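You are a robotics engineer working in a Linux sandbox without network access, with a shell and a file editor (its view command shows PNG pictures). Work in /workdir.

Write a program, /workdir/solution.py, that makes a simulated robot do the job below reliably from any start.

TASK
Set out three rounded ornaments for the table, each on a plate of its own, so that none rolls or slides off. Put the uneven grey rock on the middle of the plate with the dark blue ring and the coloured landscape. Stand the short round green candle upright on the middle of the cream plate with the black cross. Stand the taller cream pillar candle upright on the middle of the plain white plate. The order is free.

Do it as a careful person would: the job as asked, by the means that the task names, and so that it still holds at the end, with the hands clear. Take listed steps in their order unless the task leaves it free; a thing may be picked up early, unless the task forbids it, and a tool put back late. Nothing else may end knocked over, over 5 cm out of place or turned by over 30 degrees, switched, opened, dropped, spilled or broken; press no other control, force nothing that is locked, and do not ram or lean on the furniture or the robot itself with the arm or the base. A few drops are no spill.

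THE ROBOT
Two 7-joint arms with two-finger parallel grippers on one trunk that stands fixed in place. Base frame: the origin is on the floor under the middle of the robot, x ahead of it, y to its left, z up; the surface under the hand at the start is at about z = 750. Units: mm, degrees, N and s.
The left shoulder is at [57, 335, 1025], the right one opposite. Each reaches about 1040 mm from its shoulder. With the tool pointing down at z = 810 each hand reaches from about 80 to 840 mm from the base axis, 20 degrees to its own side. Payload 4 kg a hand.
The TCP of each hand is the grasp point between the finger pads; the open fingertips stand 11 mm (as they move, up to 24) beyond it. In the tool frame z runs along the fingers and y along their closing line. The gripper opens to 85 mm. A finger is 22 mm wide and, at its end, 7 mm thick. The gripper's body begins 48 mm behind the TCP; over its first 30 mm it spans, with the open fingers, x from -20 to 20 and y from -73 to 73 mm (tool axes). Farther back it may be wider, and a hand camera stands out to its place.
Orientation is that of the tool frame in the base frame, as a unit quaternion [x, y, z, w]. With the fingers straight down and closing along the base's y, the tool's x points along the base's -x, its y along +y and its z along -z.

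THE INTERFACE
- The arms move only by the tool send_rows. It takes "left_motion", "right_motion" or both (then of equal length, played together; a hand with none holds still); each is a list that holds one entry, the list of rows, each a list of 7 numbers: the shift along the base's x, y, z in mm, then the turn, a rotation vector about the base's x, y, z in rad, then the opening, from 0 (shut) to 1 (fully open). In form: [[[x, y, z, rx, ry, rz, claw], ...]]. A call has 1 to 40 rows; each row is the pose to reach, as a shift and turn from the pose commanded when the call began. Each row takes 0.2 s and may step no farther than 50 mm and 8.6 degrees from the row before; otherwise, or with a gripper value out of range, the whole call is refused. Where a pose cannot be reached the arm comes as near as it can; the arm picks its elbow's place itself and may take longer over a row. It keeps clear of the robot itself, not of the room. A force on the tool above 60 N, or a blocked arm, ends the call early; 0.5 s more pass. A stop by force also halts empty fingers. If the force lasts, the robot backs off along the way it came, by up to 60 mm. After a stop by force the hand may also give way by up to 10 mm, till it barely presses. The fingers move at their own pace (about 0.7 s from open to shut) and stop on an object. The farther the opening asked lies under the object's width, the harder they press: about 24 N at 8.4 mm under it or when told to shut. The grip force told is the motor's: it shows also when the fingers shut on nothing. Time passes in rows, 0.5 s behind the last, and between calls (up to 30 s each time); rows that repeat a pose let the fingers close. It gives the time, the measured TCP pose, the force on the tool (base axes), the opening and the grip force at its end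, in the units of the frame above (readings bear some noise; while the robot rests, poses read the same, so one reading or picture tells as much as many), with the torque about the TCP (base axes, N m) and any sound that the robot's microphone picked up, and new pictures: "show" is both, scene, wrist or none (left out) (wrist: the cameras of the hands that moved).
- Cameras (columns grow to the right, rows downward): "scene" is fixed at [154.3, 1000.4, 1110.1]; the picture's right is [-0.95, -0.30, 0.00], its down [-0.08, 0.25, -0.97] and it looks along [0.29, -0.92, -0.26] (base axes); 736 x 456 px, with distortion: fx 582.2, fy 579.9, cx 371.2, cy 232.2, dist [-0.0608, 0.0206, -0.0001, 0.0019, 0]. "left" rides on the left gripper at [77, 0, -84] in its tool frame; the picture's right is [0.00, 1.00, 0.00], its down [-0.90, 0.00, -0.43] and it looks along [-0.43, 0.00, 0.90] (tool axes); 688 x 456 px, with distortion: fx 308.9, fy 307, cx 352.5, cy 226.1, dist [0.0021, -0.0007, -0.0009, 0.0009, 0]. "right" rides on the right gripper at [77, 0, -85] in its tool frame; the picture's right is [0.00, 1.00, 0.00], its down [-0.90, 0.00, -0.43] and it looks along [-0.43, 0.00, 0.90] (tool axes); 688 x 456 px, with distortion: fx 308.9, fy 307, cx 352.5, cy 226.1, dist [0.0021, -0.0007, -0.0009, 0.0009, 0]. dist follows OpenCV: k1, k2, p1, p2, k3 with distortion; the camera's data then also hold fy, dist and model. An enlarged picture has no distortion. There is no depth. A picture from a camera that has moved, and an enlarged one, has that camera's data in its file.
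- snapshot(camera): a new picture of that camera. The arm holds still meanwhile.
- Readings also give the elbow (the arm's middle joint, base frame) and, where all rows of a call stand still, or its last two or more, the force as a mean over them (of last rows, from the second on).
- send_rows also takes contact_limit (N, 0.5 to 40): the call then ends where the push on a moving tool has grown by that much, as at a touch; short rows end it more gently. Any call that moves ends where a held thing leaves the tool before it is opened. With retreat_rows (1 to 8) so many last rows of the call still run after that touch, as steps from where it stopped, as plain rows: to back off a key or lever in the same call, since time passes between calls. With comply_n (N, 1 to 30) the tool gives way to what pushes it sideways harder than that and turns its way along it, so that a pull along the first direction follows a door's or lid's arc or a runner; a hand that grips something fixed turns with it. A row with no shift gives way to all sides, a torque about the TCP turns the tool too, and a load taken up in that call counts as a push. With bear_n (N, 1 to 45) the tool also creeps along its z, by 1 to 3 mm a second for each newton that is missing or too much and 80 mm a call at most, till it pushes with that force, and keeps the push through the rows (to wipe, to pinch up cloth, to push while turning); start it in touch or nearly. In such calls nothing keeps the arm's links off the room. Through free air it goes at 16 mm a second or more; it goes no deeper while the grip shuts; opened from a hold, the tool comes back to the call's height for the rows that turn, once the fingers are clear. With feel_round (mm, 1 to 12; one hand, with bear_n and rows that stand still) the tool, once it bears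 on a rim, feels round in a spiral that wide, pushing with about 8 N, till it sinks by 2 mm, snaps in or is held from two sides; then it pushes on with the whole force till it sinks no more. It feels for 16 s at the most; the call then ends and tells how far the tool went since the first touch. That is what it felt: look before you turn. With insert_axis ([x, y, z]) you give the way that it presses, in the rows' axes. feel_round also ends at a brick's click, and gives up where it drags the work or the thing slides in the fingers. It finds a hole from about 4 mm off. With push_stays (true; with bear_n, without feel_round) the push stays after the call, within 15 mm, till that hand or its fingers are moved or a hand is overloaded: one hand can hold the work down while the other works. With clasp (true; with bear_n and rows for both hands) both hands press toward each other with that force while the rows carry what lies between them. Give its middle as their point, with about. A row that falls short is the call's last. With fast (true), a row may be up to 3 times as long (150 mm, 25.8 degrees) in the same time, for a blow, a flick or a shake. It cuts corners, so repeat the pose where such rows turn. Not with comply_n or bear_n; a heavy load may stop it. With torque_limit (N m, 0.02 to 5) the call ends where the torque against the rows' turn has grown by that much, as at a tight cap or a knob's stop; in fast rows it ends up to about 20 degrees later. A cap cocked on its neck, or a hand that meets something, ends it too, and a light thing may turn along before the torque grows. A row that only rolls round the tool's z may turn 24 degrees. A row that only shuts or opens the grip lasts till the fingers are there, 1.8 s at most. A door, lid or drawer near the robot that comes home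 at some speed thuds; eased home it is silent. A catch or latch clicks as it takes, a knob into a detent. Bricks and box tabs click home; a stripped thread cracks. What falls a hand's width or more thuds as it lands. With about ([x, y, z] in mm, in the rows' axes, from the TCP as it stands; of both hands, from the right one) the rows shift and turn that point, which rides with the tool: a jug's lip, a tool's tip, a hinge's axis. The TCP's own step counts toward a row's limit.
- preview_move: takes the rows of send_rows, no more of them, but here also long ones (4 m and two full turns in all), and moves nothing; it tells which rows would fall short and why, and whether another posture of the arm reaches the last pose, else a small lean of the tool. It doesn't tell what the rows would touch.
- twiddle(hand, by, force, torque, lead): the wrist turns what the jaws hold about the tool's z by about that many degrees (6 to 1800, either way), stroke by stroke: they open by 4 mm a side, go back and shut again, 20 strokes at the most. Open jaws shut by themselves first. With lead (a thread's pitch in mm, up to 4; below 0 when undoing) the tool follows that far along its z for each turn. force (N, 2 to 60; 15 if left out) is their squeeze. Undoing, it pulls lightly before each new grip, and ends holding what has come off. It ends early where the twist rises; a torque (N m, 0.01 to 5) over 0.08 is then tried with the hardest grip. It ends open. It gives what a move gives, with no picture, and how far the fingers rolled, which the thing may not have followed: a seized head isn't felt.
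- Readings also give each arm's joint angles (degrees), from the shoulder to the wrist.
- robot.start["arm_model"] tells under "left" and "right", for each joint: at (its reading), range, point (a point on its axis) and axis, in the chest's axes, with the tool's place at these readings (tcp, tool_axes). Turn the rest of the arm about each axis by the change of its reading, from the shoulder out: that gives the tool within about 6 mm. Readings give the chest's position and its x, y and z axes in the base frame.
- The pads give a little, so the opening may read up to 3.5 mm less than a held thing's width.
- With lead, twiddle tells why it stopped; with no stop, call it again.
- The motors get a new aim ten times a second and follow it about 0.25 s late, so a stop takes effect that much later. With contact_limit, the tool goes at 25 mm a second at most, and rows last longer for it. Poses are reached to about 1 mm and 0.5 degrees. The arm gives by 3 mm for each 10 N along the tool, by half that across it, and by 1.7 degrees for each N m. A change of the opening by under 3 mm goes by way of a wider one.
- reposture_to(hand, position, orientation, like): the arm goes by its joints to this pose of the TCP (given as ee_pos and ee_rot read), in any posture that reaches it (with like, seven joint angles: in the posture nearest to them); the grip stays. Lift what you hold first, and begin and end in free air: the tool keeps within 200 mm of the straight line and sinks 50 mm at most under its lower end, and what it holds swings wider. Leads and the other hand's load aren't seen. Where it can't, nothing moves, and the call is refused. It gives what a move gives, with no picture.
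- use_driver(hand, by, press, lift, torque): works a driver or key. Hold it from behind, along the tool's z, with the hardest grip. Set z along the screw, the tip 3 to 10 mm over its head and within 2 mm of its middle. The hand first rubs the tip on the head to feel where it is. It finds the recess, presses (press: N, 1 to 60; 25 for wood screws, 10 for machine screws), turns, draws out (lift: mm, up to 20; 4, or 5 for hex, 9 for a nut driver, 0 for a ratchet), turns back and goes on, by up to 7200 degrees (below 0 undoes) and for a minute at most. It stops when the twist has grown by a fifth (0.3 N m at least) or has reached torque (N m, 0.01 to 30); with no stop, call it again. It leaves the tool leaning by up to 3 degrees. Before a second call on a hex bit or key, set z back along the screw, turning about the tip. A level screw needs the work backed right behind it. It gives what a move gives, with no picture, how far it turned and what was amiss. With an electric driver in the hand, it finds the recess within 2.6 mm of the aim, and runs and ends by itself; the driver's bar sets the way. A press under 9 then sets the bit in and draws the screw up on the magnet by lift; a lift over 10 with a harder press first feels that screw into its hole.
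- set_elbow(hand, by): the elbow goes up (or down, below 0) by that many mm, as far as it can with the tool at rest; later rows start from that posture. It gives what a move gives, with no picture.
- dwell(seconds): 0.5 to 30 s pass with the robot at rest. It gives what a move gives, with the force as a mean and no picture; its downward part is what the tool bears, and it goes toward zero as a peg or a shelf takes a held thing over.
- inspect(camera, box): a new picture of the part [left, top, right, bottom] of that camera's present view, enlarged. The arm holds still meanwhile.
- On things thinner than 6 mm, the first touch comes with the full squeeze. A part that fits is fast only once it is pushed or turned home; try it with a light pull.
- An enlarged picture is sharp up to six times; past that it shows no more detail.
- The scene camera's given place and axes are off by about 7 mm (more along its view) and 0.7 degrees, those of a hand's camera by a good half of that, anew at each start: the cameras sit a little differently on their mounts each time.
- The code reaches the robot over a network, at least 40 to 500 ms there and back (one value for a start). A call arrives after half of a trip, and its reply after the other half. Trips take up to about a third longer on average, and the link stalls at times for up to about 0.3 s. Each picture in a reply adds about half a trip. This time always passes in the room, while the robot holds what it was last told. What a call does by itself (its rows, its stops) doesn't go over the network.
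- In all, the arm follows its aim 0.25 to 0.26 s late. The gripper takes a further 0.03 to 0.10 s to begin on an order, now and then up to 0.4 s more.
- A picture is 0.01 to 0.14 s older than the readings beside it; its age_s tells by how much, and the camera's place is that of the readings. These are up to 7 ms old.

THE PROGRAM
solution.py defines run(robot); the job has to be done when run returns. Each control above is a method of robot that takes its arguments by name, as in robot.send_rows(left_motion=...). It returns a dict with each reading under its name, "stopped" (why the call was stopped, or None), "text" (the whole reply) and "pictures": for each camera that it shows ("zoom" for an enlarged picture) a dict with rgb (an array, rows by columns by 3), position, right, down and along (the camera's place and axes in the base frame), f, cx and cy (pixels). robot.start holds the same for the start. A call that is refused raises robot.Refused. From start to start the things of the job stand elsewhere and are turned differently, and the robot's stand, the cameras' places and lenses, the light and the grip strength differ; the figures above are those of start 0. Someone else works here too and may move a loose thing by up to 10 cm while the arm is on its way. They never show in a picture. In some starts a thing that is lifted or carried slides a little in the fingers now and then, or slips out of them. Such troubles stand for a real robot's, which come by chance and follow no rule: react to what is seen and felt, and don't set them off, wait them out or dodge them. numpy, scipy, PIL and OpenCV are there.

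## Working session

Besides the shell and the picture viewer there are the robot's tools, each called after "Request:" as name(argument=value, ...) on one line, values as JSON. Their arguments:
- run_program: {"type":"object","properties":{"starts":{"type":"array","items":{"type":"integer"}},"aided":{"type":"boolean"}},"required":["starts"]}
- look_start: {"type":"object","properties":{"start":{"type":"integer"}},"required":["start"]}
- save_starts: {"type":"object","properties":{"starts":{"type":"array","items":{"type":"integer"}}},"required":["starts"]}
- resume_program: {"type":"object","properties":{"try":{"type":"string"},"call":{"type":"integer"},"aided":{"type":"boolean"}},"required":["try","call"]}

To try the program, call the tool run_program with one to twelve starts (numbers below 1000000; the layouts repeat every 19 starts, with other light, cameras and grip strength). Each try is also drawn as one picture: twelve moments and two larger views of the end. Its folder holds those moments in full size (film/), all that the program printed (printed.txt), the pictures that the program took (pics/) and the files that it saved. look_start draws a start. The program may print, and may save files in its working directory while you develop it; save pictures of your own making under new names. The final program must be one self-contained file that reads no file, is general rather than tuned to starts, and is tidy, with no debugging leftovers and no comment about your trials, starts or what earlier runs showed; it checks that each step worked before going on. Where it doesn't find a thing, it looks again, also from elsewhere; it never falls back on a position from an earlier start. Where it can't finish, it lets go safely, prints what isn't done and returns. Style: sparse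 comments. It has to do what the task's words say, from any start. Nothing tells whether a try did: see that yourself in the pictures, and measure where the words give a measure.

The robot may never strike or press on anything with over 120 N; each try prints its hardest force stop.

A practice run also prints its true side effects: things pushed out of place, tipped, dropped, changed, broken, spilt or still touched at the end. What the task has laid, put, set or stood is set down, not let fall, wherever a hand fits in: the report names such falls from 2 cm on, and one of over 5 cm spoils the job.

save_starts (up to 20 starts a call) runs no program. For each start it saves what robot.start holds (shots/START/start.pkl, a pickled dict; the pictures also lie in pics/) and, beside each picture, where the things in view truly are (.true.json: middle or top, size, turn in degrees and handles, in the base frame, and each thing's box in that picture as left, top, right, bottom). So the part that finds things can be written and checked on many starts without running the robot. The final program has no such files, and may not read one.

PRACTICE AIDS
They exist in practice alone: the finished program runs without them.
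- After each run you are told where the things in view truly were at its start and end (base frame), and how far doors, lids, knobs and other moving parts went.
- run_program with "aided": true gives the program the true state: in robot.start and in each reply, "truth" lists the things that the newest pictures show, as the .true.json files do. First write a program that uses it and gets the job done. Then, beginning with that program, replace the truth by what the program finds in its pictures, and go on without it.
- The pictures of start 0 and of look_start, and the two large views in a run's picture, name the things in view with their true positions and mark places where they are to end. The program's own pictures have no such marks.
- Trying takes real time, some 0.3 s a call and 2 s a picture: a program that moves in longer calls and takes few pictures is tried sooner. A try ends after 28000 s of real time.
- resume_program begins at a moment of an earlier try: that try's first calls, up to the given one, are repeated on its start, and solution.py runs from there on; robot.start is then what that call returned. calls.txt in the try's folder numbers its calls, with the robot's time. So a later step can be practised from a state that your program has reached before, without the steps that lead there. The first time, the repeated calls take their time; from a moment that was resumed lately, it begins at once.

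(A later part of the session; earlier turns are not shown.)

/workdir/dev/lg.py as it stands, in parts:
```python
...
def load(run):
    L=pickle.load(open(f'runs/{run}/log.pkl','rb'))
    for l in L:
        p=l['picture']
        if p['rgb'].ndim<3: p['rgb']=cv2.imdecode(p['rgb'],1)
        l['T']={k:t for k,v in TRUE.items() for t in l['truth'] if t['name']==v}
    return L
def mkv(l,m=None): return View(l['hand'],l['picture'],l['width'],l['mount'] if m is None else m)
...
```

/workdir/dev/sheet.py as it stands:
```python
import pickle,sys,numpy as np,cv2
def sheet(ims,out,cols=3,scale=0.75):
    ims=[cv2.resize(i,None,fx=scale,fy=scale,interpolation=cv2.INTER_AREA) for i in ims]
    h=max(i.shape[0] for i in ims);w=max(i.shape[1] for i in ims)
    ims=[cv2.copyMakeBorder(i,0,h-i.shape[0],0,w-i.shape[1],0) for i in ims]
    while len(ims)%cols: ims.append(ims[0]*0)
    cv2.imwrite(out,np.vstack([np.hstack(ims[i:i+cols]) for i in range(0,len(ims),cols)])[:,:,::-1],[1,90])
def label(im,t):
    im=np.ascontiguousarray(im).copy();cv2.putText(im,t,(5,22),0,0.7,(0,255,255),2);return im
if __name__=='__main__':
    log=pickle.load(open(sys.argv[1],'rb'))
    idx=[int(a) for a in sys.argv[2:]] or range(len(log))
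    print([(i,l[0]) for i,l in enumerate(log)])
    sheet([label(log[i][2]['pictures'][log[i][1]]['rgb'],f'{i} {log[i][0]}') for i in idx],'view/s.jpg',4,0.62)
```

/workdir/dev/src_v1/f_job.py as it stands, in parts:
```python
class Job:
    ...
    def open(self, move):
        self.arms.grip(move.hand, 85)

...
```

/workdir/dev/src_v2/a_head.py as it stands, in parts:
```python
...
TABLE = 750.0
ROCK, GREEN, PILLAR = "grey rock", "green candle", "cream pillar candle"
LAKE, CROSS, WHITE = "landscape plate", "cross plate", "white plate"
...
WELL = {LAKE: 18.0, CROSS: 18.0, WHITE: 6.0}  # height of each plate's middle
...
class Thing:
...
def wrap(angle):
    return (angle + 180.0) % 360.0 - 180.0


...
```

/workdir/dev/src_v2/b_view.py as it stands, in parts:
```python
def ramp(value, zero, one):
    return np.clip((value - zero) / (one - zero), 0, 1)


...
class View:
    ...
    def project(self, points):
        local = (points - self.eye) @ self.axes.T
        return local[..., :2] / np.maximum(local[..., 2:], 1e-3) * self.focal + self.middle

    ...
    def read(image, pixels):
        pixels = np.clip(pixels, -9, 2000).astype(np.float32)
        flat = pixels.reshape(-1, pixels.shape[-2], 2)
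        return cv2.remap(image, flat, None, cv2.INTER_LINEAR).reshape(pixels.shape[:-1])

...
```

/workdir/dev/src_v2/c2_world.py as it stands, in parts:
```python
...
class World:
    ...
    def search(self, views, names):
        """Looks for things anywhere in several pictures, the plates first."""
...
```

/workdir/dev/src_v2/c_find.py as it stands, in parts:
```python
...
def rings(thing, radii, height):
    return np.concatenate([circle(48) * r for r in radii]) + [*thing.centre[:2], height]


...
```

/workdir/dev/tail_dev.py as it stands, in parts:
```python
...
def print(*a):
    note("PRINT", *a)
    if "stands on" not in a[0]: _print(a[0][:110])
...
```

```bash
cd /workdir && cat src/d_plan.py src/e_arms.py
```

```text
@dataclass
class Transfer:
    cost: float
    hand: str
    pick: np.ndarray
    place: np.ndarray
    opening: float
    result: Thing
    plate: str


def finger_dip(poses, opening):
    """How far the lowest corner of a fingertip lies below the TCP."""
    pitch, roll = np.radians(poses[:, 4]), np.radians(poses[:, 5])
    tip = np.sqrt(57.0 ** 2 - (opening / 2 - 6.3) ** 2) - 33.0
    return ((tip * np.cos(pitch) + 11 * np.abs(np.sin(pitch))) * np.cos(roll)
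            + (opening / 2 + 7) * np.abs(np.sin(roll)))


def grasps(name, thing, hand):
    """Candidate grasps: poses, costs, the wick's rise seen along the hand's yaw, the opening."""
    ahead = bearing(hand, thing.centre)
    pitches, rolls = np.arange(-45, 51, 5), np.arange(-30, 31, 5)
    if name == ROCK:
        turn, skew, pitch, roll = table_of([0, 180], [-12, -6, 0, 6, 12], pitches[5:], rolls).T
    elif thing.rise == 0:
        turn, skew, pitch, roll = table_of([0, 180], [0], pitches, rolls).T
    else:
        turn, skew, pitch, roll = table_of(np.arange(0, 360, 15), [0], pitches, [0]).T
    yaw = ahead + wrap(turn + skew + (ahead if name != ROCK and thing.rise else thing.yaw) - ahead)
    poses = np.column_stack([np.tile(thing.centre, (len(yaw), 1)), yaw, pitch, roll])
    cost = np.abs(pitch) / 5 + np.maximum(np.abs(pitch) - 30, 0) / 2 + 1.5 * np.abs(roll) + np.abs(skew) / 2
    rise = turn if name != ROCK and thing.rise == 0 else np.full(len(yaw), thing.rise)
    opening = 72.0 if name == ROCK else 85.0
    if name == ROCK:
        dip = np.maximum(finger_dip(poses, opening), finger_dip(poses, 38.0))
        tool = attitude(poses).apply([0.0, 0.0, 1.0])
        poses[:, :3] += tool * (np.maximum(dip + 4 - centre_height(name, 90), 0) / tool[:, 2])[:, None]
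    else:
        offset = max(SIZE[name][1] / 2 - 22, 4 if thing.rise else 0)
        heading = np.radians(thing.yaw)
        poses[:, :3] += offset * np.array([0, 0, 1] if thing.rise else [np.cos(heading), np.sin(heading), 0])
    return poses, cost, rise, opening


def crowding(world, poses, floor, ignore):
    """A cost for nearness to other things; infinite where the hand's body meets the surface."""
    balls = hand_balls(poses)
    room = (world.distance(balls, ignore) - HAND[:, 3]).min(1)
    cost = np.maximum(25 - room, 0) / 2 + np.maximum(8 - room, 0) * 3
    height = (balls[..., 2] - HAND[:, 3])[:, 2:].min(1) - floor
    return np.where(height > 8, cost + np.maximum(25 - height, 0) / 2, np.inf)


def hand_balls(poses):
    return poses[:, None, :3] + np.einsum("nij,kj->nki", attitude(poses).as_matrix(), HAND[:, :3])


def aversion(poses, failed):
    return 6 * np.exp(-np.square((poses - failed) / 25).sum(1))


def transfers(world, name, thing, spot, rise, plate=None):
    """Ways to bring the thing onto the spot (x, y, floor) with that rise, the cheapest first."""
    found = []
    target = np.array(spot, float) + [0, 0, centre_height(name, rise)]
    floor = thing.centre[2] - centre_height(name, thing.rise)
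    for hand in SIDE:
        picks, cost, seen_rise, opening = grasps(name, thing, hand)
        cost = cost + strain(hand, picks) + crowding(world, picks, floor, [name, world.plate_under(thing.centre)])
        cost += (gap(thing.centre, shoulder(hand)) + gap(target, shoulder(hand))) / 60
        cost += (strain(hand, backed(picks, APPROACH)) + strain(hand, raised(picks, LIFT))) / 2
        failures = [f for f in world.failures if f.hand == hand]
        cost += sum(aversion(picks, f.pick) for f in failures)
        keep = np.flatnonzero(np.isfinite(cost))
        if not len(keep):
            continue
        keep = keep[np.argsort(cost[keep])][:250]
        index, yaw, new_rise = table_of(keep, np.arange(-120, 121, 15), [rise] if rise else [0, 180]).T
        index = index.astype(int)
        places = picks[index]
        places[:, 3] = yaw + bearing(hand, target)
        places[:, 4] += wrap(new_rise - seen_rise[index]) if name != ROCK else 0
        places[:, 5] *= name == ROCK
        turn = attitude(places) * attitude(picks[index]).inv()
        places[:, :3] = target + turn.apply(picks[index, :3] - thing.centre)
        total = cost[index] + strain(hand, places) + crowding(world, places, spot[2], [name, plate])
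        total += (strain(hand, backed(places, APPROACH)) + strain(hand, raised(places, LIFT))) / 2
        total += np.abs(places[:, 3] - picks[index, 3]) / 40 + np.maximum(np.abs(places[:, 4]) - 50, 0) / 4
        total += sum(aversion(places, f.place) for f in failures)
        total[np.abs(places[:, 4]) > 90] = np.inf
        for i in np.argsort(total)[:40]:
            if np.isfinite(total[i]):
                heading = thing.yaw + places[i, 3] - picks[index[i], 3] if name == ROCK else places[i, 3] + new_rise[i]
                result = Thing(target, heading, rise)
                found.append(Transfer(total[i], hand, picks[index[i]], places[i], opening, result, plate))
    return sorted(found, key=lambda t: t.cost)


def plan(world, name):
    """The next transfer: onto the plate, or to a free spot from where the plate can be reached."""
    thing, plate = world.things[name], JOBS[name]
    goal = [*world.things[plate].centre[:2], TABLE + WELL[plate]]
    if world.distance(np.array([goal]) + [0, 0, 10], [name, plate])[0] < SIZE[name][0]:
        return None
    options = [(move.cost, move) for move in transfers(world, name, thing, goal, 90, plate)[:1]]
    if not options or options[0][0] > 100:
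        rise = 90 if thing.rise == 90 else 0
        for spot in world.free_spots(name, goal):
            for first in transfers(world, name, thing, spot, rise)[:1 if rise else 24:3]:
                options += [(first.cost + second.cost + 10, first)
                            for second in transfers(world, name, first.result, goal, 90, plate)[:1]]
    return min(options, key=lambda o: o[0])[1] if options else None


def carry_route(world, name, hand, start, end):
    """The lowest way between two poses that keeps the hand and its load clear of other things."""
    radius = SIZE[name][0]
    base = max(start[2], end[2])
    across = np.array([start[1] - end[1], end[0] - start[0], 0, 0, 0, 0]) / max(gap(start, end), 1.0)
    hang = np.linspace(0, base - TABLE - radius + SAG, 3)
    routes = []
    for lift, aside in table_of([0, 10, 25, 50, 80, 120], [0, 60, -60, 120, -120, 180, -180]):
        points = np.array([start, (start + end) / 2 + aside * across, end])
        points[:, 2] = base + LIFT + lift
        way = np.concatenate([np.linspace(a, b, 12) for a, b in zip(points, points[1:])])
        load = way[:, None, :3] - np.outer(hang, [0, 0, 1])
        room = np.minimum((world.distance(hand_balls(way), [name]) - HAND[:, 3]).min(1),
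                          world.distance(load, [name]).min(1) - radius)
        cost = lift + abs(aside) / 4 + 12 * max(25 - room[2:-2].min(), 0)
        routes.append((cost + 1000 * np.isinf(strain(hand, way)).sum(), points))
    return min(routes, key=lambda r: r[0])[1]


def viewpoints(world, name, height=380.0):
    """Three unlike hands and poses to look down on a thing from; on a lying candle, from beyond an end."""
    thing, found = world.things[name], []
    for hand in SIDE:
        turn, back = table_of([0, -35, 35, -70, 70], np.arange(-120, 361, 60)).T
        yaw = bearing(hand, thing.centre) + turn
        poses = np.zeros((len(yaw), 6))
        poses[:, 3], poses[:, 4] = yaw, LENS_TILT - 8 + np.degrees(np.arctan(back / height))
        poses[:, :3] = [*thing.centre[:2], TABLE + height] - attitude(poses).apply(LENS)
        poses[:, :2] -= back[:, None] * np.column_stack([np.cos(np.radians(yaw)), np.sin(np.radians(yaw))])
        cost = strain(hand, poses) + crowding(world, poses, TABLE, [])
        cost += np.abs(back) / 12 + gap(thing.centre, shoulder(hand)) / 100
        if not thing.rise:
            cost += 100 * (np.abs(back * np.cos(np.radians(yaw - thing.yaw))) < 150)
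        found += [(c, hand, p) for c, p in zip(cost, poses) if np.isfinite(c)]
    chosen = []
    for _, hand, pose in sorted(found, key=lambda f: f[0]):
        if all(np.abs(pose - other).max() > 60 for _, other in chosen):
            chosen.append((hand, pose))
    return chosen[:3]


class Trouble(Exception):
    """A step did not work."""


class Stuck(Trouble):
    """Trying again at once would not help."""


class Arms:
    def __init__(self, robot):
        self.robot = robot
        self.now = robot.start
        self.claw = {hand: 1.0 for hand in SIDE}

    def pose(self, hand):
        """The hand's pose, its yaw counted the way the wrist is wound."""
        place = self.now[hand + "_ee_pos"]
        yaw, roll, pitch = (Rot.from_quat(self.now[hand + "_ee_rot"])
                            * Rot.from_euler("x", 180, degrees=True)).as_euler("ZXY", degrees=True)
        joints = self.now[hand + "_joint angles"]
        wound = bearing(hand, place) - SIDE[hand] * (joints[6] + joints[4] * np.cos(np.radians(joints[5])))
        return np.array([*place, wound + wrap(yaw - wound), -pitch, roll])

    def width(self, hand):
        return self.now[hand + "_gripper_width"]

    def rows(self, hand, way):
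        turn = (attitude(way[1:]) * attitude(way[0]).inv()).as_rotvec()
        return [np.column_stack([way[1:, :3] - way[0, :3], turn, np.full(len(turn), self.claw[hand])]).tolist()]

    def play(self, **arguments):
        try:
            self.now = self.robot.send_rows(**arguments)
        except self.robot.Refused as refusal:
            raise Trouble(f"a move was refused: {refusal}") from refusal
        return self.now["stopped"]

    def send(self, goals, step=40.0, **limits):
        """Moves the hands straight to their goals, easing in and out; returns why they stopped, if so."""
        begin = {hand: self.pose(hand) for hand in goals}
        ways = np.array([goals[hand] - begin[hand] for hand in goals], float)
        turning = np.abs(ways[:, 3:]).sum(1).max()
        count = int(np.ceil(max(np.linalg.norm(ways[:, :3], axis=1).max() / step, turning / min(step / 4, 7.5)))) + 2
        speed = np.minimum(np.minimum(np.arange(1, count + 1), np.arange(count, 0, -1)), 3)
        share = np.append(0, np.cumsum(speed) / speed.sum())[:, None]
        size = 22 if turning > 160 else 40
        for i in range(0, count, size):
            motions = {hand + "_motion": self.rows(hand, begin[hand] + share[i:i + size + 1] * way)
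                       for hand, way in zip(goals, ways)}
            if self.play(**motions, **limits):
                break
        return self.now["stopped"]

    def miss(self, hand, goal):
        now = self.pose(hand)
        turn = (attitude(now) * attitude(goal).inv()).magnitude()
        return max(np.linalg.norm(now[:3] - goal[:3]), 2 * np.degrees(turn))

    def move(self, hand, goal, step=40.0, **limits):
        stopped = self.send({hand: goal}, step, **limits)
        if stopped or self.miss(hand, goal) > 6:
            raise Trouble(stopped or f"the {hand} hand fell short")

    def way_to(self, hand, goal):
        """Poses that take an empty hand to the goal, over everything in the working area."""
        now, way = self.pose(hand), []
        if gap(now, goal) > 40 or np.abs(now - goal)[3:].max() > 20:
            for end in (now, goal):
                if end[2] < TRAVEL - 10:
                    high = np.tile(raised(end, TRAVEL - end[2]), (8, 1))
                    high[:, :2] += np.outer(np.arange(8) * 15, (shoulder(hand) - end[:3])[:2] / gap(shoulder(hand), end))
                    way.append(high[np.argmax(np.isfinite(strain(hand, high)))])
        return way + [goal]

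    def reaches(self, hand, poses):
        """Whether the arm, from its present posture, would get through these poses."""
        legs = [np.linspace(a, b, 5, endpoint=False) for a, b in zip([self.pose(hand), *poses], poses)]
        try:
            preview = self.robot.preview_move(**{hand + "_motion": self.rows(hand, np.vstack([*legs, poses[-1]]))})
        except self.robot.Refused:
            return False
        return f"{hand} hand would fall short" not in preview

    def park(self, hand):
        """Takes the hand aside, and unwinds the arm if its joints have turned against one another."""
        rest = REST * [1, SIDE[hand], 1, 1, 1, 1]
        if self.miss(hand, rest) > 15 and any(self.send({hand: pose}) for pose in self.way_to(hand, rest)):
            raise Trouble(self.now["stopped"])
        if np.abs(np.subtract(self.now[hand + "_joint angles"], REST_JOINTS)).max() > 85:
            with suppress(self.robot.Refused):
                self.now = self.robot.reposture_to(hand=hand, position=rest[:3].tolist(), like=REST_JOINTS,
                                                   orientation=attitude(rest).as_quat().tolist())

    def park_both(self):
        for hand in sorted(SIDE, key=lambda h: self.pose(h)[1] * SIDE[h]):
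            self.park(hand)

    def bring(self, hand, goal, onward=()):
        """Brings an empty hand to the goal, if the arm can go on from there; tells whether it did."""
        self.park("left" if hand == "right" else "right")
        wound = abs(self.now[hand + "_joint angles"][0]) > 110
        if wound or not self.reaches(hand, [*self.way_to(hand, goal), *onward]):
            self.park(hand)
            if not self.reaches(hand, [*self.way_to(hand, goal), *onward]):
                return False
        for pose in self.way_to(hand, goal):
            self.move(hand, pose)
        return True

    def grip(self, hand, opening):
        self.claw[hand] = opening / 85.0
        self.play(**{hand + "_motion": [[[0] * 6 + [self.claw[hand]]] * 2]})
        return self.width(hand)

    def holds(self, hand):
        return self.claw[hand] == 0 and self.width(hand) > 12

    def lower(self, hand, place, depth=10.0):
        """Lowers a load until it rests, and tells whether it does; an early touch must be felt twice."""
        touch = place[2]
        for _ in range(4):
            if not self.send({hand: raised(place, -depth)}, 3, contact_limit=2.5) or not self.holds(hand):
                break
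            height = self.pose(hand)[2]
            if height < place[2] + 8 or abs(height - touch) < 4:
                return True
            touch = height
        return False
```

```bash
cd /workdir && cat src/f_job.py; cat dev/tail_dev.py; cat dev/rep.py; cat dev/rk.py; cat dev/topple.py
```

```text
class Job:
    def __init__(self, robot):
        self.robot = robot
        self.arms = Arms(robot)
        self.world = World()
        self.shifts = itertools.cycle(SWEEP_SHIFTS)
        self.set_down = set()  # ornaments that were put on their plates, as opposed to having fallen there
        self.attempts = 0

    def view(self, hand):
        picture = self.robot.snapshot(camera=hand)["pictures"][hand]
        return View(hand, picture, self.arms.width(hand), self.world.mounts.of[hand])

    def search(self, names):
        """Sweeps both cameras over the table, from other places each time."""
        arms, views = self.arms, []
        dx, dy = next(self.shifts)
        for x, y, yaw, pitch in SWEEP:
            arms.send({hand: np.array([x + dx, (y + dy) * s, 1130, yaw * s, pitch, 0]) for hand, s in SIDE.items()})
            views += [self.view(hand) for hand in SIDE]
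        self.world.search(views, names)

    def look_over(self, *names):
        """Looks down on the last of these things, from other sides if need be, until all are seen."""
        for hand, pose in viewpoints(self.world, names[-1]):
            if self.arms.bring(hand, pose):
                view = self.view(hand)
                if all([self.world.observe(view, name) for name in names]):
                    return True
        return False

    def locate(self, name):
        """Finds an ornament afresh, with its plate if it is on that: where last seen, or else anywhere."""
        things, plate = self.world.things, JOBS[name]
        for attempt in range(len(SWEEP_SHIFTS) + 1):
            if attempt:
                self.arms.park_both()
                self.search([name, plate])
            if name in things and plate in things:
                on_plate = self.world.plate_under(things[name].centre) == plate
                if self.look_over(*[plate] * on_plate, name) and (things[name].rise or self.look_over(name)):
                    return
        raise Stuck("it was not found" if plate in things else "its plate was not found")

    def approach(self, name):
        """Brings an open hand over the thing, anew whenever that is seen to have moved."""
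        arms, world = self.arms, self.world
        for _ in range(8):
            known, move = world.things[name], plan(world, name)
            if move is None:
                raise Stuck("there is no way to bring it onto its plate")
            arms.claw[move.hand] = move.opening / 85
            onward = [move.pick, *carry_route(world, name, move.hand, move.pick, move.place), move.place]
            if not arms.bring(move.hand, backed(move.pick, APPROACH), onward):
                world.failures.append(move)
                continue
            if not known.rise:  # the view along a lying candle is too flat to measure it
                return move
            if not world.observe(self.view(move.hand), name):
                world.failures.append(move)
                raise Trouble("it was not seen under the hand")
            thing = world.things[name]
            turned = abs(wrap(2 * (thing.yaw - known.yaw))) / 2 if name == ROCK else 0
            if gap(thing.centre, known.centre) < 7 and thing.rise == known.rise and turned < 12:
                move.pick[:3] += thing.centre - known.centre
                return move
        raise Trouble("the hand did not get over it")

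    def take(self, name, move):
        arms, hand = self.arms, move.hand
        arms.move(hand, backed(move.pick, APPROACH - 25), 15)
        arms.move(hand, move.pick, 5, contact_limit=5)
        if not in_place(self.view(hand), name, self.world.things[name]):
            raise Trouble("it was not between the fingers")
        low, high = GRIP[name]
        if not low < arms.grip(hand, 0) < high:
            arms.grip(hand, 85)
            raise Trouble("the fingers did not close on it squarely")

    def bear(self, name, move, goal, step=20.0):
        """Moves the loaded hand, keeping track of where its load would come down."""
        try:
            self.arms.move(move.hand, goal, step)
        finally:
            below = self.arms.pose(move.hand)[:2]
            centre = np.append(below, self.world.floor_at(below) + centre_height(name, move.result.rise))
            self.world.expect(name, replace(move.result, centre=centre))
        if not self.arms.holds(move.hand):
            raise Trouble("it slipped out of the fingers")

    def carry(self, name, move, start, end):
        for pose in carry_route(self.world, name, move.hand, start, end):
            self.bear(name, move, pose)

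    def aim(self, name, move):
        """The pose that centres the load on its plate as seen now; None if the plate has left its place."""
        world, view = self.world, self.view(move.hand)
        load = model(name, move.result) + (self.arms.pose(move.hand) - move.place)[:3]
        view.free[view.silhouette(np.concatenate([load, load - [0, 0, 20]]), 15)] = 0
        if not world.observe(view, move.plate) and in_sight(view, move.plate, world.things[move.plate]):
            return None
        return move.place + np.pad((world.things[move.plate].centre - move.result.centre)[:2], (0, 4))

    def put(self, name, move):
        """Lowers the load onto its spot, following a plate that is seen to have moved."""
        place = move.place
        for _ in range(6):
            self.bear(name, move, raised(place, LIFT), 15)
            seen = self.aim(name, move) if move.plate else place
            if seen is None:
                del self.world.things[move.plate]
                raise Trouble("its plate was not under the hand")
            shift, place = gap(seen, place), seen
            if shift > 7:
                continue
            self.bear(name, move, raised(place, LIFT - 3), 15)
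            if self.arms.lower(move.hand, place):
                seen = self.aim(name, move) if move.plate else place
                if seen is not None and gap(seen, place) < 6:
                    return
            elif not self.arms.holds(move.hand):
                raise Trouble("it slipped out of the fingers")
        raise Trouble("it did not come to rest in its place")

    def put_back(self, name, move):
        """Sets a load down where it came from, or failing that right below."""
        arms, hand = self.arms, move.hand
        with suppress(Trouble):
            here = arms.pose(hand)
            if gap(here, move.pick) > 20:
                self.carry(name, move, raised(here, move.place[2] - here[2]), move.pick)
        if arms.holds(hand):
            here = arms.pose(hand)
            arms.lower(hand, raised(here, move.pick[2] - here[2]), 25)

    def transfer(self, name):
        arms, move = self.arms, self.approach(name)
        self.attempts += 1
        self.set_down.discard(name)
        try:
            self.take(name, move)
            self.carry(name, move, move.pick, move.place)
            self.put(name, move)
            self.set_down.add(name)
        except Trouble:
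            self.world.failures.append(move)
            if arms.holds(move.hand):
                self.put_back(name, move)
            raise
        finally:
            arms.grip(move.hand, 85)
            arms.send({move.hand: backed(arms.pose(move.hand), APPROACH)}, 15)

    def settle(self, name):
        """Works on one ornament until it is seen on its plate's middle; returns what is amiss, if anything."""
        things, plate = self.world.things, JOBS[name]
        for tries_left in range(TRIES, -1, -1):
            try:
                self.locate(name)
                centred = things[name].rise == 90 and gap(things[name].centre, things[plate].centre) < CENTRED[name]
                if centred and name in self.set_down:
                    return None
                if tries_left:
                    self.transfer(name)
            except Stuck as reason:
                return str(reason)
            except Trouble as trouble:
                print(f"The {name}: {trouble}.")
        return "it could not be set down on the middle of its plate"

    def run(self):
        """Goes over the ornaments until a whole round finds nothing left to move."""
        amiss = dict.fromkeys(JOBS, "it was not checked")
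        try:
            self.search(list(SIZE))
            for _ in range(ROUNDS):
                before = self.attempts
                for name in JOBS:
                    amiss[name] = self.settle(name)
                if self.attempts == before:
                    break
            self.arms.park_both()
        except Trouble as trouble:
            print(f"Stopped: {trouble}.")
        for name, reason in amiss.items():
            print(f"Not done, the {name}: {reason}." if reason else f"The {name} stands on the {JOBS[name]}.")


def run(robot):
    Job(robot).run()


import pickle, time, traceback
np.set_printoptions(precision=1, suppress=True, linewidth=200)
TRUE = {ROCK: ROCK, GREEN: GREEN, PILLAR: PILLAR, LAKE: "painted lake plate", CROSS: "painted cross plate", WHITE: "side plate"}
LOG, _out, _st = [], [], {}
_print = print
def note(*a): _out.append(f"[{_st['job'].arms.now.get('time', 0):.0f}] " + " ".join(str(x) for x in a))
def print(*a):
    note("PRINT", *a)
    if "stands on" not in a[0]: _print(a[0][:110])
def _view(self, hand):
    reply = self.robot.snapshot(camera=hand)
    p = dict(reply["pictures"][hand]); rgb = p["rgb"]
    LOG.append(dict(hand=hand, picture=p, truth=reply.get("truth", []), width=self.arms.width(hand), mount=self.world.mounts.of[hand], tags=[]))
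    v = View(hand, p, self.arms.width(hand), self.world.mounts.of[hand]); v.log = len(LOG) - 1
    return v
Job.view = _view
def _true(i, name): return next((t for t in LOG[i]["truth"] if t["name"] == TRUE[name]), None)
def _desc(th, t):
    s = f"{th.centre} yaw {th.yaw:.0f} rise {th.rise:.0f} m {th.match:.2f} s {th.sight:.2f}"
    return s + (f" ERR {gap(th.centre, t['centre']):.1f} true yaw {t['yaw']} tilt {t['tilt']}" if t else "")
_obs = World.observe
def _observe(self, view, name):
    ok = _obs(self, view, name); t = _true(view.log, name)
    LOG[view.log]["tags"].append((name, ok, self.things[name]))
    note("see", view.log, name, _desc(self.things[name], t) if ok else f"MISSED {t}")
    return ok
World.observe = _observe
_srch = World.search
def _search(self, views, names):
    _srch(self, views, names); note("swept", *[_st["job"].arms.now[h + "_joint angles"][:3] for h in SIDE])
    for n in names:
        t = next((x for x in (_true(v.log, n) for v in views) if x), None)
        note("search", n, _desc(self.things[n], t) if n in self.things else "MISSED", "views", sum(m[0] == self.tracks.get(n) for m in self.mounts.marks))
World.search = _search
_plan = plan
def plan(world, name):
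    t = time.process_time(); m = _plan(world, name)
    note("plan", name, m and m.plate, *((m.hand, round(m.cost), m.pick.round(), m.place.round()) if m else ("NONE",)), f"{time.process_time() - t:.1f}s")
    return m
_route = carry_route
def carry_route(*a):
    r = _route(*a); note("route", r[1].round(), "aside", round(gap(r[1], (r[0] + r[2]) / 2)), "lift", round(r[0][2] - max(a[3][2], a[4][2]))); return r
_lower = Arms.lower
def _low(self, hand, place, *a):
    ok = _lower(self, hand, place, *a); note("lower", ok, self.pose(hand) - place, self.width(hand)); return ok
Arms.lower = _low
_grip = Arms.grip
def _g(self, hand, o):
    w = _grip(self, hand, o); note("grip", hand, o, w, self.now[hand + "_joint angles"]); return w
Arms.grip = _g
_play = Arms.play
def _p(self, **k):
    s = _play(self, **k)
    if s and "contact_limit" not in k: note("STOP", s[:150])
    return s
Arms.play = _p
_reach = Arms.reaches
def _r(self, hand, poses):
    ok = _reach(self, hand, poses)
    if not ok:
        legs = [np.linspace(a, b, 5, endpoint=False) for a, b in zip([self.pose(hand), *poses], poses)]
        try: txt = self.robot.preview_move(**{hand + "_motion": self.rows(hand, np.vstack([*legs, poses[-1]]))})["text"]
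        except self.robot.Refused as e: txt = "refused " + str(e)
        note("UNREACH", hand, len(poses), txt[:220], self.now[hand + "_joint angles"], np.array(poses).round().tolist())
    return ok
Arms.reaches = _r
_move = Arms.move
def _mv(self, hand, goal, *a, **k):
    try: _move(self, hand, goal, *a, **k)
    except Trouble as t:
        if "fell short" in str(t): note("SHORT", hand, goal.round(), (self.pose(hand) - goal).round(), self.now[hand + "_joint angles"], [l for l in self.now["text"].splitlines() if "hand" in l and "allow" not in l][:1])
        raise
Arms.move = _mv
_park = Arms.park
def _pk(self, hand):
    t = self.now.get("time"); j = self.now[hand + "_joint angles"]; _park(self, hand)
    if self.now.get("time") != t: note("park", hand, j, "->", self.now[hand + "_joint angles"], f"{self.now['time'] - t:.1f}s")
Arms.park = _pk
def run(robot):
    job = _st["job"] = Job(robot)
    try:
        if "prelude" in globals(): prelude(job)
        job.run()
    except Exception:
        _print(traceback.format_exc())
    finally:
        for l in LOG: l["tags"] = [(n, ok, th.__dict__) for n, ok, th in l["tags"]]
        for l in LOG: l["picture"]["rgb"] = cv2.imencode(".png", np.asarray(l["picture"]["rgb"], np.uint8))[1]
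        pickle.dump(LOG[:80], open("log.pkl", "wb"))
        open("notes.txt", "w").write("\n".join(_out) + "\n")
import sys,re,glob,numpy as np
E={}
for d in sorted(glob.glob(f'runs/{sys.argv[1]}_*')):
    L=open(d+'/notes.txt').read().splitlines();o=[]
    for l in L:
        m=re.match(r'\[\d+\] (see \d+|search) (\w+).* rise (-?\d+) m ([\d.]+) s ([\d.]+)(?: ERR ([\d.]+))?',l)
        if m:
            e=float(m[6] or 0);E.setdefault(m[2],[]).append((e,float(m[4])))
            if e>(8 if m[2]=='grey' else 4.5) or m[3]!='90' or float(m[4])<.72: o.append(l[:130])
        elif re.search('MISSED|STOP|NONE|lower False|UNREACH|SHORT',l) or ('PRINT' in l and 'stands on' not in l): o.append(l[:260 if 'SHORT' in l else 120])
        elif ' park ' in l and float(l.split()[-1][:-1])>9: o.append(l[:45]+l[-7:])
        elif ' route ' in l and not re.search('aside 0 lift (47|57|72)',l): o.append(re.sub(r'\[ *\d+\..*\]','',l))
        elif ' plan ' in l and (int(re.search(r'(?:left|right) (\d+)',l)[1])>60 or 'None' in l): o.append(l[:150])
    print(d[5:],L[-1].split()[0],'plans',sum(' plan ' in l for l in L),'grips',sum(bool(re.search('grip \w+ 0',l)) for l in L))
    for l in o[:int(sys.argv[2]) if len(sys.argv)>2 else 8]: print('   ',l)
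print({k:np.percentile(np.array(v)[:,0],[50,90]).round(1).tolist() for k,v in E.items()})
exec(open('dev/lg.py').read().split("if __name__")[0])
ims=[]
for a in sys.argv[1:]:
    run,i=a.split(':');l=load(run)[int(i)];v=mkv(l)
    c=v.project(np.array(l['T'][ROCK]['centre'])).astype(int)
    for im in (draw(l),draw(l,cue=ROCK)):
        im=cv2.copyMakeBorder(im,90,90,90,90,cv2.BORDER_CONSTANT)[c[1]+10:c[1]+170,c[0]+10:c[0]+170]
        ims.append(label(cv2.resize(im,None,fx=2,fy=2,interpolation=cv2.INTER_CUBIC),a[4:]))
sheet(ims,'view/s.jpg',4,1)


def prelude(job):
    job.search(list(SIZE))
    w = job.world
    for name in (PILLAR, GREEN):
        job.locate(name)
        global plan
        keep = plan
        def lay(world, n):
            opts = [t for spot in world.free_spots(n, world.things[n].centre) for t in transfers(world, n, world.things[n], spot, 0)[:40]]
            opts.sort(key=lambda t: t.cost)
            note("lay", opts[0].cost, opts[0].pick.round(), opts[0].place.round())
            return opts[0]
        plan = lay
        try:
            job.transfer(name)
        except Trouble as t:
            note("prelude trouble", t)
        plan = keep
    note("PRELUDE END")
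    job.world = World(); job.set_down.clear(); job.arms.park_both()
```

```bash
cd /workdir && ls runs | tail -30; cat dev/lg.py; cat dev/data.py; cat dev/paint.py | head -50; ls shots | head -80; cat dev/sub.py
```

```text
011_start20
012_start20
012_start33
013_start38
013_start39
013_start40
013_start41
013_start42
013_start43
013_start44
013_start45
013_start46
013_start47
014_start48
014_start49
014_start50
014_start51
014_start52
014_start53
015_start54
015_start55
015_start56
015_start68
015_start69
015_start70
015_start71
015_start72
016_start44
016_start55
016_start68
import sys,time,pickle,glob;sys.path.insert(0,'dev')
for f in ['a_head','b_view','c_find','c2_world']: exec(open(f'src/{f}.py').read())
from data import TRUE
from sheet import sheet,label
cv2.setNumThreads(1)
np.set_printoptions(precision=1,suppress=True,linewidth=200)
def load(run):
    L=pickle.load(open(f'runs/{run}/log.pkl','rb'))
    for l in L:
        p=l['picture']
        if p['rgb'].ndim<3: p['rgb']=cv2.imdecode(p['rgb'],1)
        l['T']={k:t for k,v in TRUE.items() for t in l['truth'] if t['name']==v}
    return L
def mkv(l,m=None): return View(l['hand'],l['picture'],l['width'],l['mount'] if m is None else m)
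def tthing(n,t):
    ly=n in BEVEL and 45<t['tilt']<135
    return Thing(np.array([*t['centre'][:2],t['foot_top_z'][0]+centre_height(n,0 if ly else 90)]),t['yaw'],0 if ly else 90)
def draw(l,m=None,cue=None):
    v=mkv(l,m);im=l['picture']['rgb'].copy() if cue is None else np.repeat((v.cue[cue]*255*(.5+.5*v.free)).astype(np.uint8)[...,None],3,2)
    for n,t in l['T'].items():
        for p in v.project(v.outline(model(n,tthing(n,t)))[0]): cv2.circle(im,tuple(p.round().astype(int)),1,(0,255,255),-1)
    for n,ok,th in l['tags']:
        for p in v.project(v.outline(model(n,Thing(**th)))[0]): cv2.circle(im,tuple(p.round().astype(int)),1,(255,0,255) if ok else (255,0,0),-1)
    return im
if __name__=='__main__':
    L=load(sys.argv[1]);idx=[int(a) for a in sys.argv[2:]] or range(len(L))
    sheet([label(draw(L[i]),str(i)) for i in idx],'view/s.jpg',min(len(idx),3 if len(idx)<10 else 4),0.9 if len(idx)<10 else .62)
import pickle,glob,numpy as np
TRUE = {"grey rock":"grey rock","green candle":"green candle","cream pillar candle":"cream pillar candle","landscape plate": "painted lake plate", "cross plate": "painted cross plate", "white plate": "side plate"}
def runs(pat='runs/00[45]_*'):
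    for d in sorted(glob.glob(pat)):
        try: yield d.split('/')[-1],pickle.load(open(d+'/log.pkl','rb'))
        except FileNotFoundError: pass
def truth(r):
    return {k:t for k,v in TRUE.items() for t in r.get('truth',[]) if t['name']==v}
exec(open('dev/lg.py').read().split("if __name__")[0])
from multiprocessing import Pool
def one(run):
    L=load(run);out=[]
    mounts={l['hand']:l['mount'] for l in L}
    olds=[]
    for l in L[:8]:
        v=mkv(l,mounts[l['hand']])
        olds+=[(gap(v.eye,t.centre)-1000*t.sight,v,t) for t in find(v,LAKE,lambda p:TABLE)]
    _,old,oldt=min(olds,key=lambda o:o[0])
    for i,l in enumerate(L):
        tg={n:Thing(**th) for n,ok,th in l['tags'] if ok}
        if ROCK in tg and LAKE in tg:
            t=l['T'][ROCK];r=[]
            v0=mkv(l);pl=find(v0,LAKE,None,tg[LAKE])[0]
            for mode in (0,3,5):
                v=mkv(l)
                if mode:
                    spots=v.onto(np.indices(v.free.shape)[::-1].transpose(1,2,0),TABLE+WELL[LAKE])
                    there=old.project(spots+oldt.centre-pl.centre)
                    paint=old.read(cv2.dilate(old.cue[ROCK],np.ones((mode,mode),np.uint8)),there)
                    v.free[(paint>0.5)&(gap(spots,pl.centre)<60)]=0
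                f=find(v,ROCK,lambda p:TABLE+18,replace(tg[ROCK],centre=np.array([*pl.centre[:2],791.5])))
                if f:
                    b=max(f,key=merit);e=(b.centre-pl.centre)[:2]-(np.array(t['centre'])-l['T'][LAKE]['centre'])[:2]
                    r.append(f"{np.linalg.norm(e):5.1f} {wrap(2*(b.yaw-t['yaw']))/2:4.0f} m{b.match:.2f} s{b.sight:.2f}")
                else: r.append('      none            ')
            out.append(f"{run} {i:3d} "+' | '.join(r))
    return out[:1]
runs=sorted(d[5:] for p in sys.argv[1:] for d in glob.glob(f'runs/{p}_*'))
with Pool(4) as p:
    for o in p.map(one,runs): print(*o,sep='\n')
0
1
10
11
12
13
14
15
16
17
18
2
3
4
5
6
7
8
9
def sub(p,*pairs):
    s=open(p).read()
    for a,b in pairs:
        assert a in s,(p,a)
        s=s.replace(a,b)
    open(p,'w').write(s)
def between(p,a,b,new):
    s=open(p).read();i=s.index(a);j=s.index(b,i) if b else len(s)
    open(p,'w').write(s[:i]+new+s[j:])
```

```bash
cd /workdir && grep -n "grey rock\|landscape" runs/016_start55/notes.txt | head -30 | cut -c1-170; python -W ignore dev/lg.py 016_start55 0 1 2 3 4 5 6 7 12
```

```text
2:[21] search grey rock [ 739.7 -427.5  773.5] yaw 30 rise 90 m 0.86 s 1.00 ERR 2.8 true yaw 46.0 tilt 0 views 0
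5:[21] search landscape plate [ 314.5 -302.9  759. ] yaw 0 rise 90 m 1.00 s 0.82 ERR 3.3 true yaw -179.0 tilt 0 views 1
9:[34] see 8 grey rock [ 741.1 -427.6  773.5] yaw 32 rise 90 m 0.83 s 1.00 ERR 1.6 true yaw 46.0 tilt 0
10:[34] plan grey rock landscape plate right 37 [ 741. -427.  780.   32.   -5.   -5.] [ 315. -302.  798.    6.   -5.   -5.] 0.1s
12:[39] see 9 grey rock [ 739.7 -428.1  773.5] yaw 30 rise 90 m 0.81 s 1.00 ERR 2.4 true yaw 46.0 tilt 0
15:[56] see 11 landscape plate [ 316.3 -304.4  759. ] yaw 0 rise 90 m 1.00 s 0.43 ERR 1.0 true yaw -179.0 tilt 0
17:[62] see 12 landscape plate [ 316.8 -304.6  759. ] yaw 0 rise 90 m 1.00 s 0.36 ERR 0.5 true yaw -179.0 tilt 0
20:[74] see 13 landscape plate [ 317.7 -304.3  759. ] yaw 0 rise 90 m 1.00 s 1.00 ERR 1.0 true yaw -179.0 tilt 0
21:[74] see 13 grey rock [ 303.2 -301.4  791.5] yaw 163 rise 90 m 0.74 s 1.00 ERR 13.1 true yaw 24.0 tilt 0
22:[74] plan grey rock landscape plate right 14 [ 304. -302.  797.  -17.  -15.    0.] [ 319. -304.  797.    6.  -15.    0.] 0.2s
25:[84] see 14 grey rock [ 314.3 -300.5  791.5] yaw 13 rise 90 m 0.87 s 1.00 ERR 3.9 true yaw 24.0 tilt 0
26:[84] plan grey rock landscape plate right 11 [ 315. -300.  796.   13.  -10.    0.] [ 319. -304.  796.    6.  -10.    0.] 0.2s
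28:[90] see 15 grey rock [ 311.4 -297.8  791.5] yaw 22 rise 90 m 0.84 s 1.00 ERR 7.7 true yaw 24.0 tilt 0
31:[102] see 17 landscape plate [ 316.8 -304.3  759. ] yaw 0 rise 90 m 1.00 s 0.42 ERR 0.7 true yaw -179.0 tilt 0
33:[107] see 18 landscape plate [ 316.8 -304.   759. ] yaw 0 rise 90 m 1.00 s 0.33 ERR 1.1 true yaw -179.0 tilt 0
36:[120] see 19 landscape plate [ 317.9 -305.2  759. ] yaw 0 rise 90 m 1.00 s 1.00 ERR 1.0 true yaw -179.0 tilt 0
37:[120] see 19 grey rock [ 306.  -301.4  791.5] yaw 163 rise 90 m 0.87 s 1.00 ERR 13.2 true yaw 25.0 tilt 0
38:[120] plan grey rock landscape plate right 14 [ 307. -302.  796.  -17.  -10.    0.] [ 319. -305.  796.    5.  -10.    0.] 0.2s
41:[130] see 20 grey rock [ 317.7 -300.6  791.5] yaw 193 rise 90 m 0.88 s 1.00 ERR 3.6 true yaw 25.0 tilt 0
42:[130] plan grey rock landscape plate right 12 [ 318. -300.  796.   13.  -10.    0.] [ 319. -305.  796.    5.  -10.    0.] 0.2s
44:[136] see 21 grey rock [ 313.2 -297.2  791.5] yaw 22 rise 90 m 0.85 s 1.00 ERR 8.9 true yaw 25.0 tilt 0
47:[148] see 23 landscape plate [ 317.  -304.8  759. ] yaw 0 rise 90 m 1.00 s 0.42 ERR 0.2 true yaw -179.0 tilt 0
49:[154] see 24 landscape plate [ 317.  -304.8  759. ] yaw 0 rise 90 m 1.00 s 0.35 ERR 0.2 true yaw -179.0 tilt 0
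52:[167] see 25 landscape plate [ 318.1 -304.8  759. ] yaw 0 rise 90 m 1.00 s 1.00 ERR 1.1 true yaw -179.0 tilt 0
53:[167] see 25 grey rock [ 306.6 -302.1  791.5] yaw 342 rise 90 m 0.83 s 1.00 ERR 13.7 true yaw 25.0 tilt 0
54:[167] plan grey rock landscape plate right 14 [ 307. -302.  796.  -18.  -10.    0.] [ 319. -305.  796.    6.  -10.    0.] 0.2s
57:[176] see 26 grey rock [ 319.  -302.2  791.5] yaw 13 rise 90 m 0.86 s 1.00 ERR 3.0 true yaw 25.0 tilt 0
58:[176] plan grey rock landscape plate right 12 [ 320. -302.  796.   13.  -10.    0.] [ 319. -305.  796.    6.  -10.    0.] 0.2s
60:[182] see 27 grey rock [ 314.6 -297.4  791.5] yaw 21 rise 90 m 0.82 s 1.00 ERR 9.3 true yaw 25.0 tilt 0
63:[195] see 29 landscape plate [ 317.1 -304.5  759. ] yaw 0 rise 90 m 1.00 s 0.42 ERR 0.5 true yaw -179.0 tilt 0
```

View /workdir/view/s.jpg

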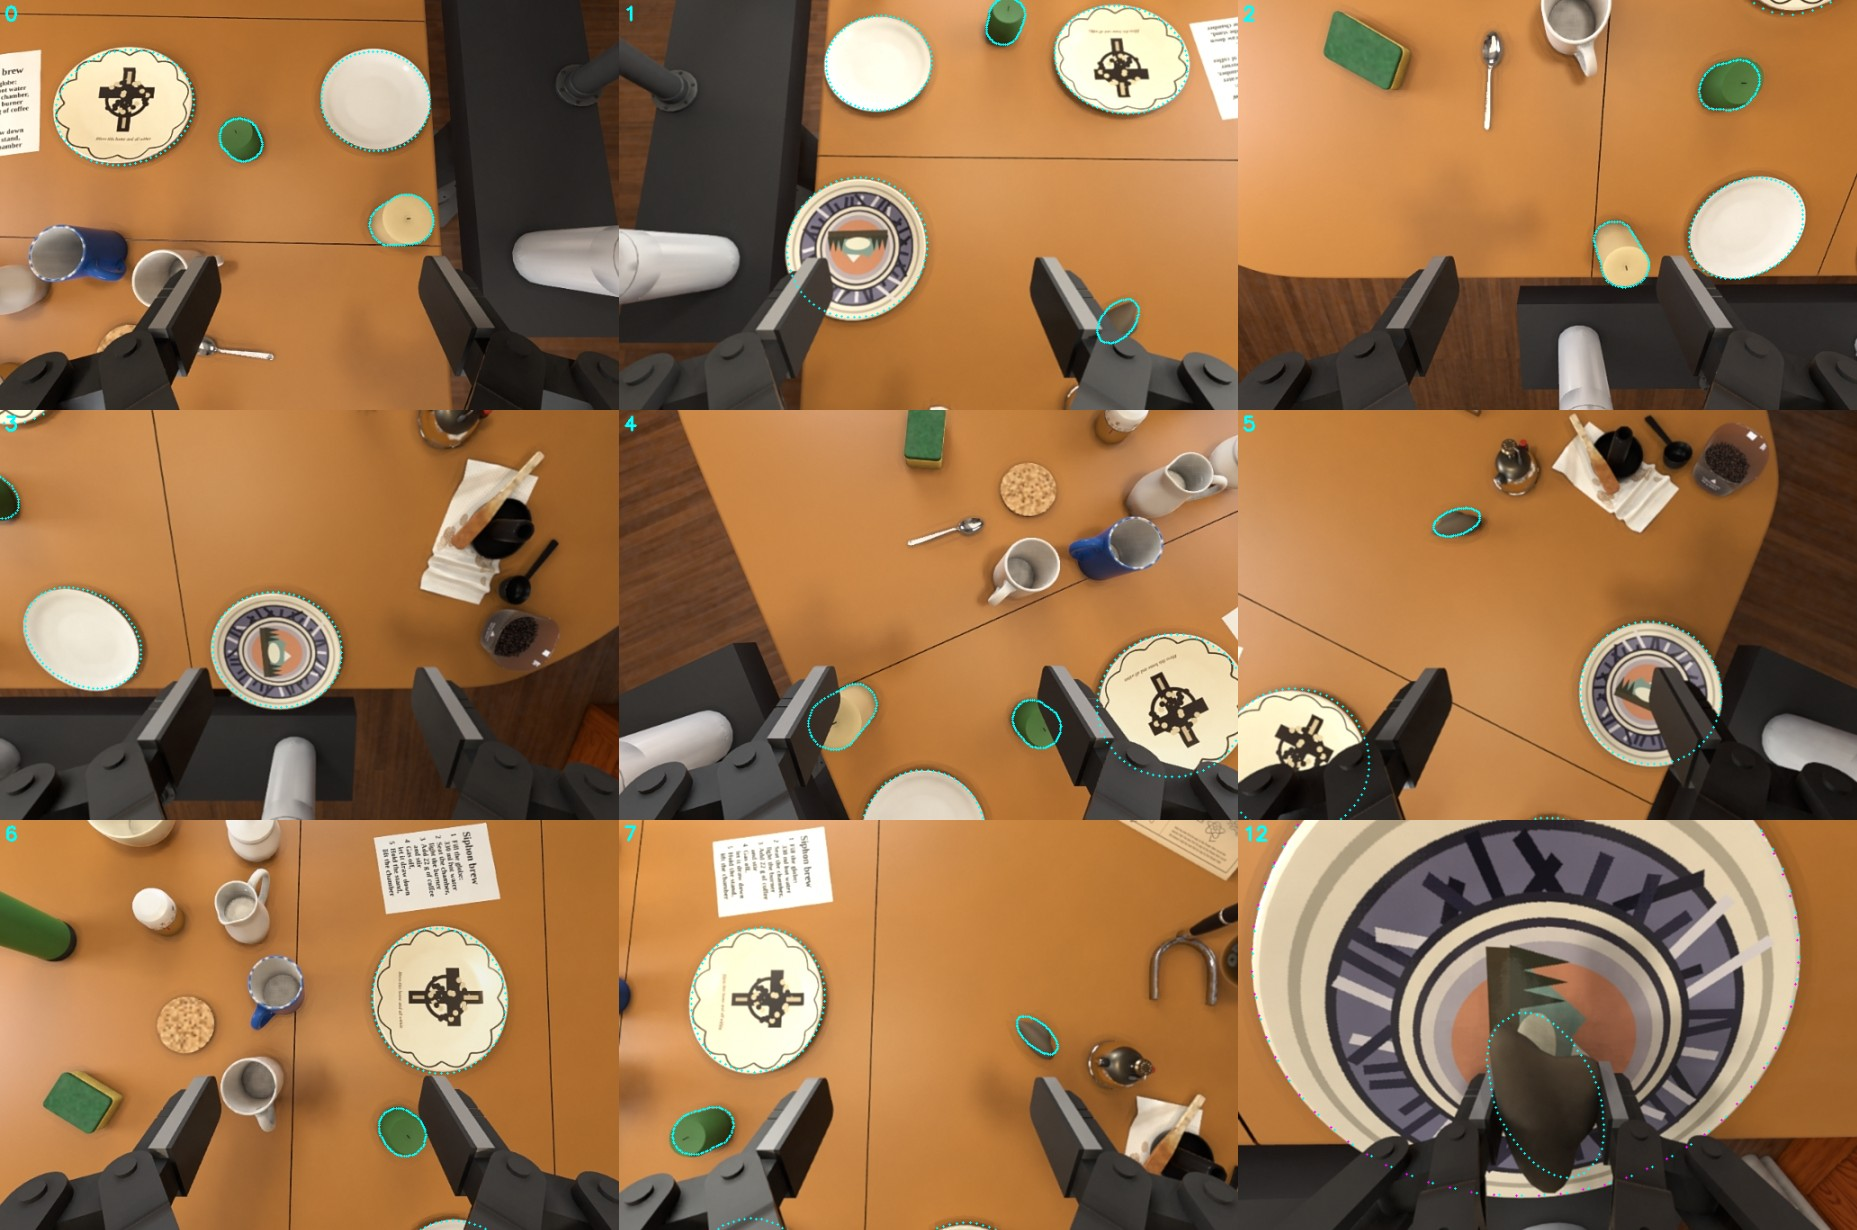

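```bash
cd /workdir && cat > dev/shore.py <<'EOF'
exec(open('dev/lg.py').read().split("if __name__")[0])
from multiprocessing import Pool
def shore(views, plate, key):
    offsets = rings(Thing(np.zeros(3)), range(6, 50, 3), 0)
    spread = 0
    for view in views:
        pixels = view.project(offsets + [*plate.centre[:2], TABLE + WELL[LAKE]])
        if view.read(view.free, pixels).min() > 0.99:
            w = view.read(view.cue[ROCK], pixels) if key == 0 else ramp(view.read(view.light, pixels), -0.1, -0.5)
            z = offsets @ [1, 1j, 0]
            w = w * np.abs(z)
            spread += (w * (z - (w * z).sum() / w.sum()) ** 2).sum()
    return np.degrees(np.angle(spread)) / 2 if spread else np.nan
def one(run):
    L=load(run);vs=[mkv(l) for l in L[:8]]
    w=World(); w.clutter.carve=lambda *a:None
    w.search(vs,[LAKE]); t=next(l['T'][LAKE] for l in L if LAKE in l['T'])
    return run,[round(wrap(2*(shore(vs,w.things[LAKE],k)-t['yaw']))/2,0) for k in (0,1)], t['yaw']
runs=sorted(d[5:] for p in sys.argv[1:] for d in glob.glob(f'runs/{p}_*'))
with Pool(4) as p:
    for o in p.map(one,runs): print(*o)
EOF
python -W ignore dev/shore.py 013 014 015
```

```text
013_start38 [np.float64(-1.0), np.float64(-1.0)] -98.0
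013_start39 [np.float64(1.0), np.float64(1.0)] 2.0
013_start40 [np.float64(1.0), np.float64(1.0)] 108.0
013_start41 [np.float64(0.0), np.float64(nan)] -14.0
013_start42 [np.float64(0.0), np.float64(-0.0)] 138.0
013_start43 [np.float64(-0.0), np.float64(-0.0)] 129.0
013_start44 [np.float64(0.0), np.float64(0.0)] 173.0
013_start45 [np.float64(-0.0), np.float64(nan)] -78.0
013_start46 [np.float64(-0.0), np.float64(-1.0)] -174.0
013_start47 [np.float64(1.0), np.float64(1.0)] 108.0
014_start48 [np.float64(-0.0), np.float64(0.0)] 88.0
014_start49 [np.float64(1.0), np.float64(1.0)] 132.0
014_start50 [np.float64(0.0), np.float64(0.0)] 120.0
014_start51 [np.float64(-2.0), np.float64(nan)] -86.0
014_start52 [np.float64(0.0), np.float64(0.0)] 48.0
014_start53 [np.float64(0.0), np.float64(0.0)] 156.0
015_start54 [np.float64(0.0), np.float64(0.0)] -93.0
015_start55 [np.float64(2.0), np.float64(1.0)] -179.0
015_start56 [np.float64(1.0), np.float64(0.0)] 178.0
015_start68 [np.float64(0.0), np.float64(0.0)] 132.0
015_start69 [np.float64(-0.0), np.float64(-1.0)] 120.0
015_start70 [np.float64(-1.0), np.float64(-3.0)] -86.0
015_start71 [np.float64(-2.0), np.float64(-1.0)] 48.0
015_start72 [np.float64(-0.0), np.float64(-1.0)] 157.0
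```

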